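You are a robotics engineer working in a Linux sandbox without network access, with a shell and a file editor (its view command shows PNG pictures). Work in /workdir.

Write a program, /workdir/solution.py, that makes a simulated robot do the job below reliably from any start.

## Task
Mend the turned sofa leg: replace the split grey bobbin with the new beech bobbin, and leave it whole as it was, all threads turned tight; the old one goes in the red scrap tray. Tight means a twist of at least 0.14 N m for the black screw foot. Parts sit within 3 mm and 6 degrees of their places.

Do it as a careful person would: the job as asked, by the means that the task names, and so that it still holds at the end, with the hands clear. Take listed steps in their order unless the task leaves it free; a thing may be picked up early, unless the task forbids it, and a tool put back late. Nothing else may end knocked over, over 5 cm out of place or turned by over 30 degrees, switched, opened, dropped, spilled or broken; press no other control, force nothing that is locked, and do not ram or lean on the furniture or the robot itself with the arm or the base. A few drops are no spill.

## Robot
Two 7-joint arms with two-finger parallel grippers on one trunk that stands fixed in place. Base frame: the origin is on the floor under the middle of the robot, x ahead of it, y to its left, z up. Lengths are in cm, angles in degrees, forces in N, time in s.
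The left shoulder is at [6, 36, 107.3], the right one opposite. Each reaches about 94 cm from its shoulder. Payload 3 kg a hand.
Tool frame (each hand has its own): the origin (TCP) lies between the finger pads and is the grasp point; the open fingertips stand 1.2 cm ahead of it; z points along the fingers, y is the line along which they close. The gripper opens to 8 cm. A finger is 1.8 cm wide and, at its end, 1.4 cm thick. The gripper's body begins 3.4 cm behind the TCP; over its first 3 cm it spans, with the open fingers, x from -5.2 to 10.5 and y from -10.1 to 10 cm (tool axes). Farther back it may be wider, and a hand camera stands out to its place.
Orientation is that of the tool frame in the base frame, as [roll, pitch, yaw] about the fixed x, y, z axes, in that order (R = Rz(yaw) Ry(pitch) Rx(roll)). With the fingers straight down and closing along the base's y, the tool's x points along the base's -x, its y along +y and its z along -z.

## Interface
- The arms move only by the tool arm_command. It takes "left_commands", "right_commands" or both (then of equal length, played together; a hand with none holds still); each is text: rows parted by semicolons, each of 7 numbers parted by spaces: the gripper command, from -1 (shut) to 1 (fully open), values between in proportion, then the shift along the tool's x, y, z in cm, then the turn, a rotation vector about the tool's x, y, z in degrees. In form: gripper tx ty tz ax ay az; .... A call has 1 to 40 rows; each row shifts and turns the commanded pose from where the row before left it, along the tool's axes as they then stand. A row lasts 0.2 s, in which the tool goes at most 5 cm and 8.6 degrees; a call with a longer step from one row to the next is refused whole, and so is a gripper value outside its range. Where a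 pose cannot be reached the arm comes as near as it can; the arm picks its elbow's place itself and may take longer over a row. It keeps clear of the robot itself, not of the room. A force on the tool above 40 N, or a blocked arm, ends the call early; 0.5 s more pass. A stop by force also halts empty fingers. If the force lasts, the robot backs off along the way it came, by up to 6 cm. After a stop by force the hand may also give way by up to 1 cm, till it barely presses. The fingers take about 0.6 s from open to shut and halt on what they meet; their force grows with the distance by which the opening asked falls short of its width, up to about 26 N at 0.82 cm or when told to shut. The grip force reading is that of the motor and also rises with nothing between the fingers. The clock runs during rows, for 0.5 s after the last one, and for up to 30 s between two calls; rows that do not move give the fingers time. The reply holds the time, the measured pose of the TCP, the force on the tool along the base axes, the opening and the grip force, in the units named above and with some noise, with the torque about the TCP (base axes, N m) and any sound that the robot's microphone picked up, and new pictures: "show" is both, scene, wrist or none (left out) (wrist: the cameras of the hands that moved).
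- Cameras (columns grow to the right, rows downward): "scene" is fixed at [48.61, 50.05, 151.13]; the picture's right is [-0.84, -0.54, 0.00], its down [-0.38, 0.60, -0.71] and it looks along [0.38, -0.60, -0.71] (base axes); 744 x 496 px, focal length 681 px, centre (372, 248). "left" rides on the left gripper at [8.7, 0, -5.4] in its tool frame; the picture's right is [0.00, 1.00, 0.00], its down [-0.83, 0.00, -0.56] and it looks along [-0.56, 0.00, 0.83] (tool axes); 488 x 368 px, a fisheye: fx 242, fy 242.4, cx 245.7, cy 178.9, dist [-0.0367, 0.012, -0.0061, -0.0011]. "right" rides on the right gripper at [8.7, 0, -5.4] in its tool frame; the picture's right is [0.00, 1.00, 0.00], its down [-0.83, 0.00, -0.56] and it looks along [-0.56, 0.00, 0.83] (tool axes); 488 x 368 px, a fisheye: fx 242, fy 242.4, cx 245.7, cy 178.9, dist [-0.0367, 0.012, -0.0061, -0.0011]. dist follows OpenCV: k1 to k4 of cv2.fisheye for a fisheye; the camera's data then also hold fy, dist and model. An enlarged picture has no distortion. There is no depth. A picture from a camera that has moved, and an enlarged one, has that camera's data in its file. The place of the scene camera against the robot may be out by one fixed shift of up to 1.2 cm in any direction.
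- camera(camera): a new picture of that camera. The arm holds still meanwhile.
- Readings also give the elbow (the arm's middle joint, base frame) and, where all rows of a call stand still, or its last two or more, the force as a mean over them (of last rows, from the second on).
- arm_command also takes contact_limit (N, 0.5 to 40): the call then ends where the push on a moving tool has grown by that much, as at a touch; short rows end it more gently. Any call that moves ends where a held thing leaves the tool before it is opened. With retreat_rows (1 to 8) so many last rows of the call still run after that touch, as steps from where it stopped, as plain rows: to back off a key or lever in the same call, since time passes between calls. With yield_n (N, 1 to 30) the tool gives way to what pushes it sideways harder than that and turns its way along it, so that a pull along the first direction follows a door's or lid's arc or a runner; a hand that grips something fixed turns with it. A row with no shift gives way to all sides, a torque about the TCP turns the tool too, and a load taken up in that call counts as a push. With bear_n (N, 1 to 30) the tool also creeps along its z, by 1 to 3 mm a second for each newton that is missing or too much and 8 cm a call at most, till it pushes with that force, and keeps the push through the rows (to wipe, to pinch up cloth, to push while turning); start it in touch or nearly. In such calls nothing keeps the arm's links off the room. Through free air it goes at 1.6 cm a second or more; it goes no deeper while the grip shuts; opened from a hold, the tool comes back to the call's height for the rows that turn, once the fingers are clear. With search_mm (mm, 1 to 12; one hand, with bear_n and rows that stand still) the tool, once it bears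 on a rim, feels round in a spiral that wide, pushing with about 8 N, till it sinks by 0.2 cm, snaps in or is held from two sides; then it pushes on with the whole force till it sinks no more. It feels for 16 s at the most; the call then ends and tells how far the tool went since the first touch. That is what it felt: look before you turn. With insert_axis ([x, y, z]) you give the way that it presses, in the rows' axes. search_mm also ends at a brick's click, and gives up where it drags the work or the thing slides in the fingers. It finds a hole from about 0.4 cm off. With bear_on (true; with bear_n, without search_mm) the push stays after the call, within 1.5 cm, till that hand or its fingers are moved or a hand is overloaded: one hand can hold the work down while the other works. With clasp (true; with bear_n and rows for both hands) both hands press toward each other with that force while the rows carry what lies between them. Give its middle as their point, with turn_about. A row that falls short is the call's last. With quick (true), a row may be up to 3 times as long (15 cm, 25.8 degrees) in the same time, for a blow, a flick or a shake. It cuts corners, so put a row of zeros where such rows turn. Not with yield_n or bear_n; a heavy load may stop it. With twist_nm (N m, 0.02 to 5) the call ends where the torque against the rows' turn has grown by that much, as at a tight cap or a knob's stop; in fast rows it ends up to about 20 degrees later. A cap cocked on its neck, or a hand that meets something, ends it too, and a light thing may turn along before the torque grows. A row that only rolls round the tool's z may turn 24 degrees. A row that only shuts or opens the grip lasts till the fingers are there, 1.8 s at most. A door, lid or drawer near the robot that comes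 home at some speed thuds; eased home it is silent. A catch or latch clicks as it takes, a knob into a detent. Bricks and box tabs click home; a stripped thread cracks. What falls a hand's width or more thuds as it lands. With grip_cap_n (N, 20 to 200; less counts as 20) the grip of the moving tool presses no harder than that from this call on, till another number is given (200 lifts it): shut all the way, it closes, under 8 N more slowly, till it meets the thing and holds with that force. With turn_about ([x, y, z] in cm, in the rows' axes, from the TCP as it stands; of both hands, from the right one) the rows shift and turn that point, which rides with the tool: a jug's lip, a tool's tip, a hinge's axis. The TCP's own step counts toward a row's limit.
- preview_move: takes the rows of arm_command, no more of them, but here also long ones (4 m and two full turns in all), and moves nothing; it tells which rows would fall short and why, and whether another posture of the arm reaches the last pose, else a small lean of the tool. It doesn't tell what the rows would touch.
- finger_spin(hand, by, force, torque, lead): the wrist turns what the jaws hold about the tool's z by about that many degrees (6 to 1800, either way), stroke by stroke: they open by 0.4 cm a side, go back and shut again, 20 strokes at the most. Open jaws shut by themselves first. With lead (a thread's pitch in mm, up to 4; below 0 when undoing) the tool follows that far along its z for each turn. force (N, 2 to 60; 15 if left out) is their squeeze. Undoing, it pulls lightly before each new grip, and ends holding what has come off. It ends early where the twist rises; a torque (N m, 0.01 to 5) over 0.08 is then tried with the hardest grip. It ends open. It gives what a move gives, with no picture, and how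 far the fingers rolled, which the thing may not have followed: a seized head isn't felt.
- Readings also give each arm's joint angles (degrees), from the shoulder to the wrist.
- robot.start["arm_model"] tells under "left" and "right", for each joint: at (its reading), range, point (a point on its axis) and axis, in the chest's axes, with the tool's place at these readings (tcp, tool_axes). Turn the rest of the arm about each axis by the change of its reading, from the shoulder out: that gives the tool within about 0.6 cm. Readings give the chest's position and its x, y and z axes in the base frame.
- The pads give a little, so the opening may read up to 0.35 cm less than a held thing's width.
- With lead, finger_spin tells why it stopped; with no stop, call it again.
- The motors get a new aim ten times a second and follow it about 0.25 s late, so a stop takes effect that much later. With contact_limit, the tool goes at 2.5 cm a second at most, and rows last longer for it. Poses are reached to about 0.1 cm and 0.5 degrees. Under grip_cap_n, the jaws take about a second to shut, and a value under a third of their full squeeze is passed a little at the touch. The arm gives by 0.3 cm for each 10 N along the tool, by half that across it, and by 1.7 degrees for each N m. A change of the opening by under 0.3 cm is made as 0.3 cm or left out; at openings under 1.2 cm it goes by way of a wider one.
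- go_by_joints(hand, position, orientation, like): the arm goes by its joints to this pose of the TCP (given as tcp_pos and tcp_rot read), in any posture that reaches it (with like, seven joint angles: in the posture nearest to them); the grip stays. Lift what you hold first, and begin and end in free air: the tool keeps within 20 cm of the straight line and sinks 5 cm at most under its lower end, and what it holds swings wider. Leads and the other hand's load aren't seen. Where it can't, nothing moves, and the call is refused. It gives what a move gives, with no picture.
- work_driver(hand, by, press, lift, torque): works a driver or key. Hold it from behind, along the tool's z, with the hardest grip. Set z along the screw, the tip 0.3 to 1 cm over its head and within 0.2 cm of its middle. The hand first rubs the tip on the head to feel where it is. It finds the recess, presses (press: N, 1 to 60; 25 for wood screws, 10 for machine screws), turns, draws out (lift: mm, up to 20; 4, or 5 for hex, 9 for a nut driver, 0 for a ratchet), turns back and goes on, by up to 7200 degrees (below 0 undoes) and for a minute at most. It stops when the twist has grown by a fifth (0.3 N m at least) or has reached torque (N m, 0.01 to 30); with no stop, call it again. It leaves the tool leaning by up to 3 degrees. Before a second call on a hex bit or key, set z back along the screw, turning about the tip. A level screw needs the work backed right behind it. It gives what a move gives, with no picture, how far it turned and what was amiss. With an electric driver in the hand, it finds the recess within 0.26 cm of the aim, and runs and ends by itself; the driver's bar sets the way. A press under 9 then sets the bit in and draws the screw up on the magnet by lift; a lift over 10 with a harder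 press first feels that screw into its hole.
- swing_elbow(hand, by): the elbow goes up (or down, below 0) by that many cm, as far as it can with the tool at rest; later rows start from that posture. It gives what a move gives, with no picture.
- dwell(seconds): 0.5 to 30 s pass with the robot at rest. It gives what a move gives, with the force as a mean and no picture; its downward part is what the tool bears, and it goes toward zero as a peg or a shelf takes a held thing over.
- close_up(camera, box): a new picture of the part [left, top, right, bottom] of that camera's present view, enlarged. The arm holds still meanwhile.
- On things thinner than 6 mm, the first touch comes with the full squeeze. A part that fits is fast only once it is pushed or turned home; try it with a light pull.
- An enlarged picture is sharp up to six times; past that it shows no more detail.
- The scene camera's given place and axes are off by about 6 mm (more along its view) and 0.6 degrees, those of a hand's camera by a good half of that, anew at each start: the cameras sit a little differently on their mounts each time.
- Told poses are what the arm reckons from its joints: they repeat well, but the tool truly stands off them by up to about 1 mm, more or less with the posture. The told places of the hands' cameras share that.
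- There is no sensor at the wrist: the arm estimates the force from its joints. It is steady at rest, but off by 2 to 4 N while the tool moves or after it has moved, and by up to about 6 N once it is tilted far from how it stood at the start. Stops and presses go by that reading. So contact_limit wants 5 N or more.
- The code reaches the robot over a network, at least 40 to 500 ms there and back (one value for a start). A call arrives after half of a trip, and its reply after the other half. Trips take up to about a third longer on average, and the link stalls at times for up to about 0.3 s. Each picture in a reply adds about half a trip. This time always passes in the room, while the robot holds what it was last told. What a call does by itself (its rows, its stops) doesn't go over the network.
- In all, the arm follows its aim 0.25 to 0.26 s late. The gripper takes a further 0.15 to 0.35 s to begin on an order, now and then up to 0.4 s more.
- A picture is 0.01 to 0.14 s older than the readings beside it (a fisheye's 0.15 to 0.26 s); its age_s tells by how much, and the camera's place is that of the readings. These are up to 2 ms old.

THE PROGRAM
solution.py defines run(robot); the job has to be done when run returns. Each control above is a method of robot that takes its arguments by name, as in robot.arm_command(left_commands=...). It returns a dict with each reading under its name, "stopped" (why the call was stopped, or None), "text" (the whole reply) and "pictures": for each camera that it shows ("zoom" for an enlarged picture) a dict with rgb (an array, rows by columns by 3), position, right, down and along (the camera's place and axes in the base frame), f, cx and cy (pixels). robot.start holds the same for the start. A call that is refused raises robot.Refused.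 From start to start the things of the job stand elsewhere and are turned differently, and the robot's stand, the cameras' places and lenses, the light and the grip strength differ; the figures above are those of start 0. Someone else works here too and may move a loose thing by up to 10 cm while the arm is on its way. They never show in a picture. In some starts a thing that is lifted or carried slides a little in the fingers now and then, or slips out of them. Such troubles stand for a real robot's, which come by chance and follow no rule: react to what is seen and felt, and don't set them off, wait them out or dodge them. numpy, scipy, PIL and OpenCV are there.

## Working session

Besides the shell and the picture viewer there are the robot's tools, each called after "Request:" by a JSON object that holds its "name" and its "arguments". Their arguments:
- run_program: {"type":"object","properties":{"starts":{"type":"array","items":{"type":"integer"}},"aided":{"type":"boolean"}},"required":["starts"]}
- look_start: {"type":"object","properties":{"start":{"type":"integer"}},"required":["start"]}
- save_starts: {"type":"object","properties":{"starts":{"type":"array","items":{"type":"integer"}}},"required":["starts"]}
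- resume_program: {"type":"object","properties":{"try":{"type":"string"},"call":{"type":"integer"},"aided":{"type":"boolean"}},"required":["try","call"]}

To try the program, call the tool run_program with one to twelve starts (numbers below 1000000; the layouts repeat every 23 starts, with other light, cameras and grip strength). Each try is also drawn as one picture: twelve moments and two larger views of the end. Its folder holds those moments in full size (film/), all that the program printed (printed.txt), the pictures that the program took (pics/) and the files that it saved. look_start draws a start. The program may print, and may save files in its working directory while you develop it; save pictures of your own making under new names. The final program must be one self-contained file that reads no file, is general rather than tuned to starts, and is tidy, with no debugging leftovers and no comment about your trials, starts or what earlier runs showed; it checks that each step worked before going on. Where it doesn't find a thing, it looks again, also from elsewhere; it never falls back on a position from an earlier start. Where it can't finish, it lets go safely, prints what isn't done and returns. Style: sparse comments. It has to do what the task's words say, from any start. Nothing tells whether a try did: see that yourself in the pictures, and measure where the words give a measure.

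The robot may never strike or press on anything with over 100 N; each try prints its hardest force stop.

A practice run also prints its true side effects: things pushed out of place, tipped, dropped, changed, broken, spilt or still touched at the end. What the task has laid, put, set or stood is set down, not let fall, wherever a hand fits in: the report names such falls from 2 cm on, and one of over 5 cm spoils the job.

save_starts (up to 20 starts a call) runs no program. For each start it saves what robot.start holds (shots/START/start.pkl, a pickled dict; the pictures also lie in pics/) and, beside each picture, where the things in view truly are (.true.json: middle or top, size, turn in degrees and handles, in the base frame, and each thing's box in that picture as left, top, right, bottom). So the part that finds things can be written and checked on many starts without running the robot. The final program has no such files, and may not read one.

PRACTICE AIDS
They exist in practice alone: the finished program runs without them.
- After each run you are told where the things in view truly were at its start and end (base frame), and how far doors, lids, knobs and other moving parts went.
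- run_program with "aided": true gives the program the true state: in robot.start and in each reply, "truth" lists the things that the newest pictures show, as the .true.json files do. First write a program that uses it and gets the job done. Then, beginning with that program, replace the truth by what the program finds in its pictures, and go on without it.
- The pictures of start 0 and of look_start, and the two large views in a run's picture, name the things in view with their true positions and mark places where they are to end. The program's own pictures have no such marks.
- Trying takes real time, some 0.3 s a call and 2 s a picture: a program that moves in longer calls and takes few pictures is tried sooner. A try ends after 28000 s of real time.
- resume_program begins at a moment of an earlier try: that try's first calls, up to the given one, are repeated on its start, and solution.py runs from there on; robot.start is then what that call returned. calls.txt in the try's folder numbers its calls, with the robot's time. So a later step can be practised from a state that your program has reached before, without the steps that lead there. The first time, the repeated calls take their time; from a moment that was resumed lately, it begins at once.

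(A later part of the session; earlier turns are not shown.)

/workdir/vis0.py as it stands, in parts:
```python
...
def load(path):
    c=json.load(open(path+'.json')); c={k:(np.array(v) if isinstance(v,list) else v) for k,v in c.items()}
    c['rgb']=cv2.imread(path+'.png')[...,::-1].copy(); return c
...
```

```bash
cd /workdir; ls; cat lib0.py; cat kin0.py; cat vis0.py; cat m.py
```

```text
ex1.py
ex2.py
ex3.py
ex4.py
ex5.py
ex6.py
kin0.py
lib0.py
m.py
mont.py
my
pics
runs
shots
solution.py
start0
summ.py
t1.py
t2.py
t3.py
t4.py
t5.py
vis0.py
import numpy as np, pickle
from scipy.spatial.transform import Rotation as Rot
def R_of(rpy): return Rot.from_euler('xyz',rpy,degrees=True).as_matrix()
def rpy_of(R): return [float(v) for v in Rot.from_matrix(R).as_euler('xyz',degrees=True)]
def toolR(az,tilt,flip=True):
    a,t=np.radians([az,tilt])
    h=np.array([np.cos(a),np.sin(a),0]); up=np.array([0,0,1.])
    z=np.sin(t)*h-np.cos(t)*up
    x=np.cos(t)*h+np.sin(t)*up
    if not flip: x=-x
    return np.c_[x,np.cross(z,x),z]
class Arm:
    def __init__(s,robot,side):
        s.robot,s.side=robot,side; s.grip=1; s.upd(robot.start)
    def upd(s,r):
        s.r=r; s.p=np.array(r[s.side+'_tcp_pos']); s.R=R_of(r[s.side+'_tcp_rot']); s.q=r[s.side+'_joint angles']; return r
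    def rows(s,p,R,step=4,ang=7):
        d=np.array(p)-s.p; rv=Rot.from_matrix(s.R.T@R).as_rotvec()
        n=max(1,int(np.ceil(np.linalg.norm(d)/step)),int(np.ceil(np.degrees(np.linalg.norm(rv))/ang)))
        out=[];Rk=s.R
        for i in range(n):
            out.append([s.grip,*(Rk.T@d/n),*np.degrees(rv/n)]); Rk=Rk@Rot.from_rotvec(rv/n).as_matrix()
        return out
    def send(s,rows,**k):
        txt='; '.join(' '.join('%.4f'%v for v in r) for r in rows)
        return s.upd(s.robot.arm_command(**{s.side+'_commands':txt},**k))
    def go(s,p,R=None,step=4,ang=7,**k):
        if R is None: R=s.R
        rows=s.rows(p,R,step,ang)
        while len(rows)>40:
            s.send(rows[:40]); rows=rows[40:]
        r=s.send(rows,**k)
        print('go',s.side,np.round(p,2),'->',s.p,'err',round(np.linalg.norm(s.p-p),2),round(np.degrees(Rot.from_matrix(s.R.T@R).magnitude()),2),s.q,r['stopped'],r[s.side+'_wrist_force'])
        return r
class Kin:
    def __init__(s,start,side):
        m=start['arm_model'][side]
        C=np.array(start['chest axes']).T; c=np.array(start['chest position'])
        s.at=np.array(m['at']); s.lo,s.hi=np.array(m['range']).T
        s.pt=np.array(m['point'])@C.T+c; s.ax=np.array(m['axis'])@C.T; s.ax/=np.linalg.norm(s.ax,axis=1)[:,None]
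        s.tcp=C@np.array(m['tcp'])+c; s.R=C@np.array(m['tool_axes']).T
    def fk(s,q):
        R=np.eye(3);t=np.zeros(3);P=[];A=[]
        for i in range(7):
            P.append(R@s.pt[i]+t);A.append(R@s.ax[i])
            Ri=Rot.from_rotvec(s.ax[i]*np.radians(q[i]-s.at[i])).as_matrix()
            t=t+R@(s.pt[i]-Ri@s.pt[i]); R=R@Ri
        return R@s.tcp+t,R@s.R,np.array(P),np.array(A)
    def ik(s,p,R,q0,it=100):
        q=np.array(q0,float)
        for k in range(it):
            pp,RR,P,A=s.fk(q)
            e=np.r_[np.array(p)-pp,20*Rot.from_matrix(R@RR.T).as_rotvec()]
            if np.linalg.norm(e)<0.02: return q,0
            J=np.r_[np.cross(A,pp-P).T,20*A.T]
            dq=np.degrees(J.T@np.linalg.solve(J@J.T+4*np.eye(6),e))
            q=np.clip(q+dq*min(1,15/np.abs(dq).max()),s.lo+3,s.hi-3)
        return q,np.linalg.norm(e)
import cv2, json, numpy as np
def load(path):
    c=json.load(open(path+'.json')); c={k:(np.array(v) if isinstance(v,list) else v) for k,v in c.items()}
    c['rgb']=cv2.imread(path+'.png')[...,::-1].copy(); return c
def project(c,P):
    d=np.asarray(P,float)-c['position']
    x,y,z=d@c['right'],d@c['down'],d@c['along']
    if c.get('model')=='fisheye':
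        r=np.hypot(x,y)+1e-9; t=np.arctan2(r,z); k=c['dist']; t2=t*t
        s=t*(1+t2*(k[0]+t2*(k[1]+t2*(k[2]+t2*k[3]))))/r
    else: s=1/z
    return np.stack([c['cx']+c['f']*x*s,c['cy']+c.get('fy',c['f'])*y*s],-1)
def ortho(c,x0,x1,y0,y1,z,s):
    X,Y=np.meshgrid(np.arange(x1,x0,-1/s),np.arange(y1,y0,-1/s),indexing='ij')
    u=project(c,np.stack([X,Y,np.full_like(X,z)],-1)).astype(np.float32)-0.5
    return cv2.remap(c['rgb'],u[...,0],u[...,1],cv2.INTER_CUBIC)
def grid(im,x0,x1,y0,y1,s,st=5):
    im=im.copy()
    for x in np.arange(np.ceil(x0/st)*st,x1,st):
        r=int((x1-x)*s); cv2.line(im,(0,r),(im.shape[1],r),(0,255,255),1); cv2.putText(im,str(int(x)),(2,r-2),0,.4,(255,0,255))
    for y in np.arange(np.ceil(y0/st)*st,y1,st):
        r=int((y1-y)*s); cv2.line(im,(r,0),(r,im.shape[0]),(0,255,255),1); cv2.putText(im,str(int(y)),(r+2,12),0,.4,(255,0,255))
    return im
import sys
from PIL import Image,ImageDraw
out=sys.argv[1]; cols=int(sys.argv[2]); fs=sys.argv[3:]
ims=[Image.open(f).convert('RGB') for f in fs]
w=max(i.size[0] for i in ims); h=max(i.size[1] for i in ims)
rows=(len(ims)+cols-1)//cols
M=Image.new('RGB',(w*cols,h*rows))
for i,im in enumerate(ims):
    ImageDraw.Draw(im).text((3,3),fs[i].split('/')[-1],fill=(255,0,255)); M.paste(im,((i%cols)*w,(i//cols)*h))
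M.save(out)
```

```bash
cd /workdir; cat ex5.py; cat ex6.py; cat t5.py; ls runs; ls runs/008_start0; cat shots/0/pics/000_scene.true.json | head -c 3000
```

```text
def tr(r,name):
    for t in r.get('truth',[]):
        if name in t['name']: return t['centre'],t['yaw'],t['tilt']
def brief(r): return {k:v for k,v in r.items() if not k.startswith(('left','chest','text','truth','pictures','right_j','right_el'))}
class Arm2(Arm):
    def __init__(s,*a):
        Arm.__init__(s,*a); s.cp,s.cR=s.p,s.R
    def go(s,p,R=None,step=4,ang=7,wait=0,**k):
        if R is None: R=s.cR
        p=np.array(p,float); s.p,s.R=s.cp,s.cR
        rows=s.rows(p,R,step,ang)+[[s.grip,0,0,0,0,0,0]]*wait
        while len(rows)>40:
            s.send(rows[:40]); rows=rows[40:]
        r=s.send(rows,**k); s.cp,s.cR=(p,R) if not r['stopped'] else (s.p,s.R)
        return r
    def exact(s,p,R=None):
        s.go(p,R,wait=1)
        for i in range(3):
            e=np.array(p)-s.p
            print('   err',e.round(2),end='')
            if np.linalg.norm(e)<.04: break
            s.go(s.cp+e,wait=1)
        print()
def run(robot):
    A=Arm2(robot,'right')
    import time; t=time.time()
    for rows in ['1 0 0 -10 0 0 0; 1 20 0 10 0 0 0','1 0 0 -10 0 0 0; 1 0 0 0 0 0 -120','1 0 0 -3 0 0 0']:
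        r=robot.preview_move(right_commands=rows); print({k:v for k,v in r.items() if k!='truth'},time.time()-t)
    leg=np.array([76.5,1.5])
    R=toolR(28,40); h=np.array([np.cos(np.radians(28)),np.sin(np.radians(28)),0]); n=np.array([-h[1],h[0],0])
    def zoom(): return robot.close_up(camera='right',box=[165,190,325,340])
    parts=[('new',74.8,5,[67.5,11],2.5),('collar',77.3,4.4,[66,18.1],1),('baluster',78.3,4.2,[66.2,-.9],2.6),('bead',80.9,3.4,[59,13.1],1.2),('ferrule',82.1,2.6,[60.1,6.1],1)]
    A.go([70,-2,88],R)
    for name,z0,d,spot,ht in parts:
        A.grip=(d+1.2)/4-1
        g=np.r_[spot,74.68]-.1*h
        A.go([*g[:2],87.5],R); A.go(g+[0,0,1],step=3); A.exact(g)
        A.grip=-1; A.go(A.cp); print(name,'width',A.r['right_grip_width'],tr(zoom(),name))
        A.go([*g[:2],87],step=2); g=np.r_[leg,86.6]-.1*h
        A.go(g); print(tr(zoom(),name))
        for off in [.2*h,-.2*h,.3*n,.3*h,0*h] if name in('new','bead','ferrule') else [0*h]:
            A.exact(g+off); r=A.go(A.cp-[0,0,1.8],step=.3,contact_limit=6); 
            print(' off',off.round(2),A.p,bool(r['stopped']),r['right_wrist_force'],tr(zoom(),name))
            if off.any(): A.go([*A.cp[:2],86.6],step=1)
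        r=A.go([*A.cp[:2],z0+1.68+.05],step=.5,contact_limit=6); print(' seat',A.p,r['stopped'],r['right_wrist_force'])
        A.grip=(d+1.2)/4-1; A.go(A.cp); A.go([*A.cp[:2],87.5],step=2); print(tr(zoom(),name))
    A.go([70,-2,92],toolR(340,0)); A.go([59,-14,85],toolR(270,0)); A.grip=.3
    A.go([59,-14,74.45],step=2); A.grip=-1; A.go(A.cp); print('foot',A.r['right_grip_width'])
    A.go([59,-14,88]); A.go([*leg,88]); A.exact([*leg,86.2]); print(tr(zoom(),'foot'))
    r=A.go(A.cp-[0,0,1.5],step=.2,contact_limit=5); print(brief(r),tr(zoom(),'foot'))
    for k in range(6):
        r=robot.finger_spin(hand='right',by=720,lead=1.25,force=20,torque=.25); print(brief(r),tr(zoom(),'foot'))
        if r['stopped']: break
def tr(r,name):
    for t in r.get('truth',[]):
        if name in t['name']: return np.array(t['centre'])
def run(robot):
    L=Arm(robot,'left'); A=Arm(robot,'right')
    leg=tr(robot.start,'collar'); b=tr(robot.start,'new')
    log={'leg':leg,'bob':b,'start':{k:v for k,v in robot.start.items() if k!='pictures'}}
    def shot(name,r,cam='zoom'): log[name]=dict(r['pictures'][cam],tcp=A.p,R=A.R,w=A.r['right_grip_width'])
    L.go([42,36,106])
    A.go([56,-14,102],toolR(-90,0),ang=8.4); A.go([58,-12,100],toolR(15,40),ang=8.4); shot('s1',robot.camera(camera='right'),'right')
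    A.grip=-.25; A.go([60,8,100],toolR(15,40)); shot('s2',robot.camera(camera='right'),'right')
    shot('f3',robot.close_up(camera='right',box=[165,190,325,340]))
    A.grip=.25
    A.go([leg[0],leg[1],89],toolR(28,40)); shot('foot1',robot.close_up(camera='right',box=[165,170,325,330]))
    A.grip=1
    A.go([leg[0]-4,leg[1]-2,87],toolR(28,40)); shot('foot2',robot.close_up(camera='right',box=[165,70,325,230]))
    pickle.dump(log,open('log.pkl','wb'))
from t4 import *
import t4
def boxes(w):
    h=w/2
    B=[[-.9,.9,h,h+1.4,-.7,1.2],[-.9,.9,-h-1.4,-h,-.7,1.2],[-1.05,1.05,h+.2,h+2.6,-3.4,-.7],[-1.05,1.05,-h-2.6,-h-.2,-3.4,-.7],
    [-2,2,-10.2,10.2,-10.5,-3.4],[-2.5,2.5,-8,8,-10.5,-6],[-3.1,3.1,-4,4,-11,-8.5],[-2.6,2.6,-10.5,10.5,-15,-10],[-5.2,-2,-2,2,-8.4,-4.5],[7.7,11.5,-1.3,1.3,-8.5,-5],[2,8,-.6,.6,-10.2,-7.6],[-4.4,4.4,-3,3,-25,-10.8],[-3,3,-4.4,4.4,-25,-10.8]]
    return np.array(B).reshape(-1,3,2)
t4.boxes=boxes
rng=np.random.default_rng(0)
for s in [2,16,21]:
    T={}
    for c in ['scene','left','right']:
        for t in json.load(open(f'shots/{s}/pics/000_{c}.true.json'))['things']: T.setdefault(t['name'],t)
    b=np.array(T['new beech bobbin']['centre']); leg=T['dark leg collar']['centre'][:2]; pts=obst(leg,T['scrap tray']['top'][:2],T['scrap tray']['yaw'])
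    print('start',s,b,leg)
    for mode,roll,hmax in [('g',0,.7),('g',10,.7),('g',20,.7),('g',20,1.1),('drag',40,0)]:
      best=[]
      for k in range(30000):
        side,sh=[('L',np.array([6,36,107.3])),('R',np.array([6,-36,107.3]))][k%2]
        az=rng.uniform(-110,110);t=rng.uniform(0,50);rl=rng.uniform(-roll,roll);flip=bool(rng.integers(2));back=rng.uniform(0,1.2)
        h=np.array([np.cos(np.radians(az)),np.sin(np.radians(az)),0])
        R=Rot.from_rotvec(np.radians(rl)*h).as_matrix()@toolR(az,t,flip)
        if mode=='g':
            p=b-back*h; p[2]=73.2+1.2*abs(R[2,2])+.9*abs(R[2,0])+(2.9+1.4)*abs(R[2,1]); p[2]=max(p[2],73+hmax+1.2*abs(R[2,2])+.9*abs(R[2,0])); w=5.8
        else:
            p=np.array([*b[:2],75.5])-1.2*R[:,2]+[0,0,.9*abs(R[2,0])+1.4*abs(R[2,1])]; w=0
        r=reach(p,R,sh)
        if r>71.2: continue
        c,det=clear(p,R,w,pts,leg); best.append((min(det[0],det[2]),side,round(az),round(t),round(rl),flip,round(back,1),round(r,1),det))
      best.sort(reverse=True); print('  ',mode,roll,hmax,[tuple(map(lambda v:float(v) if isinstance(v,np.floating) else (tuple(map(float,v)) if isinstance(v,tuple) else v),x)) for x in best[:2]])
003_start1
004_start1
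005_start1
006_start1
007_start1
008_start0
008_start10
008_start13
008_start17
008_start18
008_start2
008_start21
008_start22
008_start3
008_start4
008_start5
008_start8
calls.txt
film
film.png
log.pkl
pics
printed.txt
solution.py
{"time_s": 0.0, "things": [{"name": "new beech bobbin", "centre": [63.3, -0.6, 74.2], "size": [5.0, 4.8, 2.5], "yaw": -139.0, "tilt": 0, "foot_top_z": [73.0, 75.5], "box": [462, 362, 485, 397]}, {"name": "dark leg collar", "centre": [76.5, 1.5, 77.8], "size": [4.4, 4.2, 1.0], "yaw": -90.0, "tilt": 0, "foot_top_z": [77.3, 78.3], "box": [370, 327, 403, 346]}, {"name": "grey leg baluster", "centre": [76.5, 1.5, 79.6], "size": [4.2, 4.0, 2.6], "yaw": -90.0, "tilt": 0, "foot_top_z": [78.3, 80.9], "box": [371, 316, 403, 339]}, {"name": "white leg bead", "centre": [76.5, 1.5, 81.5], "size": [3.4, 3.2, 1.2], "yaw": -90.0, "tilt": 0, "foot_top_z": [80.9, 82.1], "box": [374, 308, 401, 325]}, {"name": "brass leg ferrule", "centre": [76.5, 1.5, 82.6], "size": [2.6, 2.5, 1.0], "yaw": -90.0, "tilt": 0, "foot_top_z": [82.1, 83.1], "box": [377, 309, 398, 318]}, {"name": "black screw foot", "centre": [76.5, 1.5, 84.1], "size": [3.2, 3.2, 1.8], "yaw": -90.0, "tilt": 0, "foot_top_z": [83.2, 85.0], "box": [375, 288, 401, 314]}, {"name": "split grey bobbin", "centre": [76.5, 1.5, 76.0], "size": [5.0, 4.8, 2.5], "yaw": -90.0, "tilt": 0, "foot_top_z": [74.8, 77.3], "box": [368, 333, 405, 356]}, {"name": "scrap tray", "top": [78.4, -13.1, 73.4], "size": [9.4, 9.4], "yaw": -85.0}, {"name": "green velvet swatch", "centre": [64.0, 28.8, 74.4], "size": [5.0, 12.6, 0.4], "yaw": -90.0, "tilt": 0, "foot_top_z": [74.2, 74.6]}, {"name": "teal corduroy swatch", "centre": [62.0, 36.4, 74.4], "size": [5.0, 5.8, 0.4], "yaw": -90.0, "tilt": 0, "foot_top_z": [74.2, 74.6]}, {"name":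 "brass post cap", "centre": [60.0, 42.8, 73.6], "size": [1.5, 1.5, 1.3], "yaw": -90.0, "tilt": 0, "foot_top_z": [73.0, 74.3]}, {"name": "ribbed card rest", "centre": [72.0, 32.6, 73.6], "size": [12.8, 30.0, 1.2], "yaw": -90.0, "tilt": 0, "foot_top_z": [73.0, 74.2], "box": [169, 453, 243, 496]}, {"name": "brass post cap", "centre": [60.0, 47.6, 73.6], "size": [1.5, 1.5, 1.3], "yaw": -90.0, "tilt": 0, "foot_top_z": [73.0, 74.3]}, {"name": "red canvas swatch", "centre": [78.0, 28.8, 74.4], "size": [5.0, 7.5, 0.4], "yaw": -90.0, "tilt": 0, "foot_top_z": [74.2, 74.6], "box": [216, 471, 275, 496]}, {"name": "blue twill swatch", "centre": [78.2, 36.4, 74.4], "size": [5.0, 16.0, 0.4], "yaw": -90.0, "tilt": 0, "foot_top_z": [74.2, 74.6]}]}
```

View /workdir/start0/pics/000_scene.png

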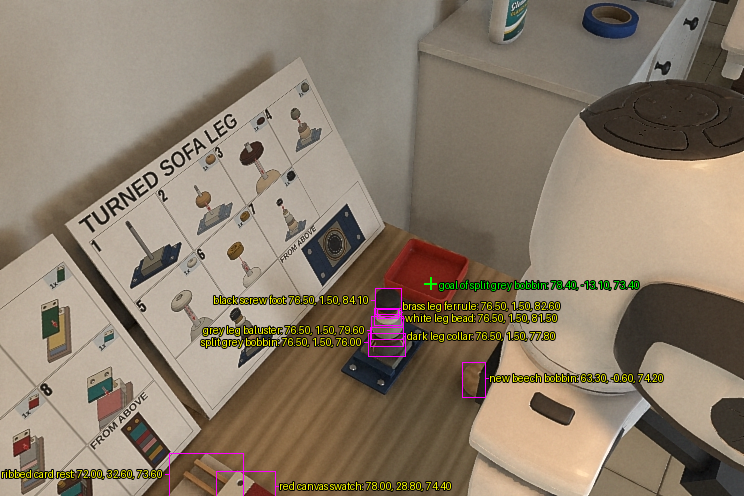

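```bash
cd /workdir; cat > v1.py <<'E'
import pickle,glob,numpy as np
from PIL import Image
ss=[0,2,3,4,5,8,10,13,17,18,21,22]
for k in ['s1','s2','f3','foot1','foot2']:
    ims=[Image.fromarray(pickle.load(open(f'runs/008_start{s}/log.pkl','rb'))[k]['rgb']) for s in ss]
    w,h=ims[0].size
    M=Image.new('RGB',(w*4,h*3))
    for i,im in enumerate(ims): M.paste(im,((i%4)*w,(i//4)*h))
    M.save(f'my/e6_{k}.png'); print(k,w,h)
d=pickle.load(open(f'runs/008_start0/log.pkl','rb'))
for k in ['s1','f3','foot1']: print({a:b for a,b in d[k].items() if a!='rgb'})
E
python3 v1.py
```

```text
s1 488 368
s2 488 368
f3 488 488
foot1 488 488
foot2 488 488
{'position': array([ 61.17, -11.12, 109.73]), 'right': array([ 2.613e-01, -9.653e-01,  5.000e-04]), 'down': array([-0.9603, -0.2601, -0.1009]), 'along': array([ 0.0976,  0.0258, -0.9949]), 'f': 242.0, 'cx': 245.7, 'cy': 178.9, 'fy': 242.4, 'dist': array([-0.0367,  0.012 , -0.0061, -0.0011]), 'model': 'fisheye', 'age_s': 0.159, 'tcp': array([ 58.  , -11.96,  99.96]), 'R': array([[ 0.73710156,  0.26507011,  0.6216262 ],
       [ 0.20441635, -0.96422544,  0.16876981],
       [ 0.64412363,  0.00267007, -0.76491674]]), 'w': 7.99}
{'position': array([ 63.21,   8.71, 109.86]), 'right': array([ 0.2531, -0.9674, -0.0082]), 'down': array([-0.9629, -0.2512, -0.0982]), 'along': array([ 0.0929,  0.0328, -0.9951]), 'f': 580.6, 'cx': 246.2, 'cy': -14.9, 'age_s': 0.171, 'tcp': array([ 59.99,   7.99, 100.09]), 'R': array([[ 0.74414648,  0.25409087,  0.61780567],
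       [ 0.19106434, -0.96715711,  0.16763512],
       [ 0.6401097 , -0.00670445, -0.76825427]]), 'w': 3.05}
{'position': array([79.43,  3.06, 98.95]), 'right': array([ 0.47  , -0.8826,  0.0015]), 'down': array([-0.8778, -0.4677, -0.1037]), 'along': array([ 0.0923,  0.0474, -0.9946]), 'f': 596.8, 'cx': 246.2, 'cy': 25.0, 'age_s': 0.173, 'tcp': array([76.59,  1.51, 89.15]), 'R': array([[ 0.67412787,  0.47155928,  0.56849227],
       [ 0.36146419, -0.88183335,  0.30284249],
       [ 0.64412363,  0.00133504, -0.76492024]]), 'w': 5.05}
```

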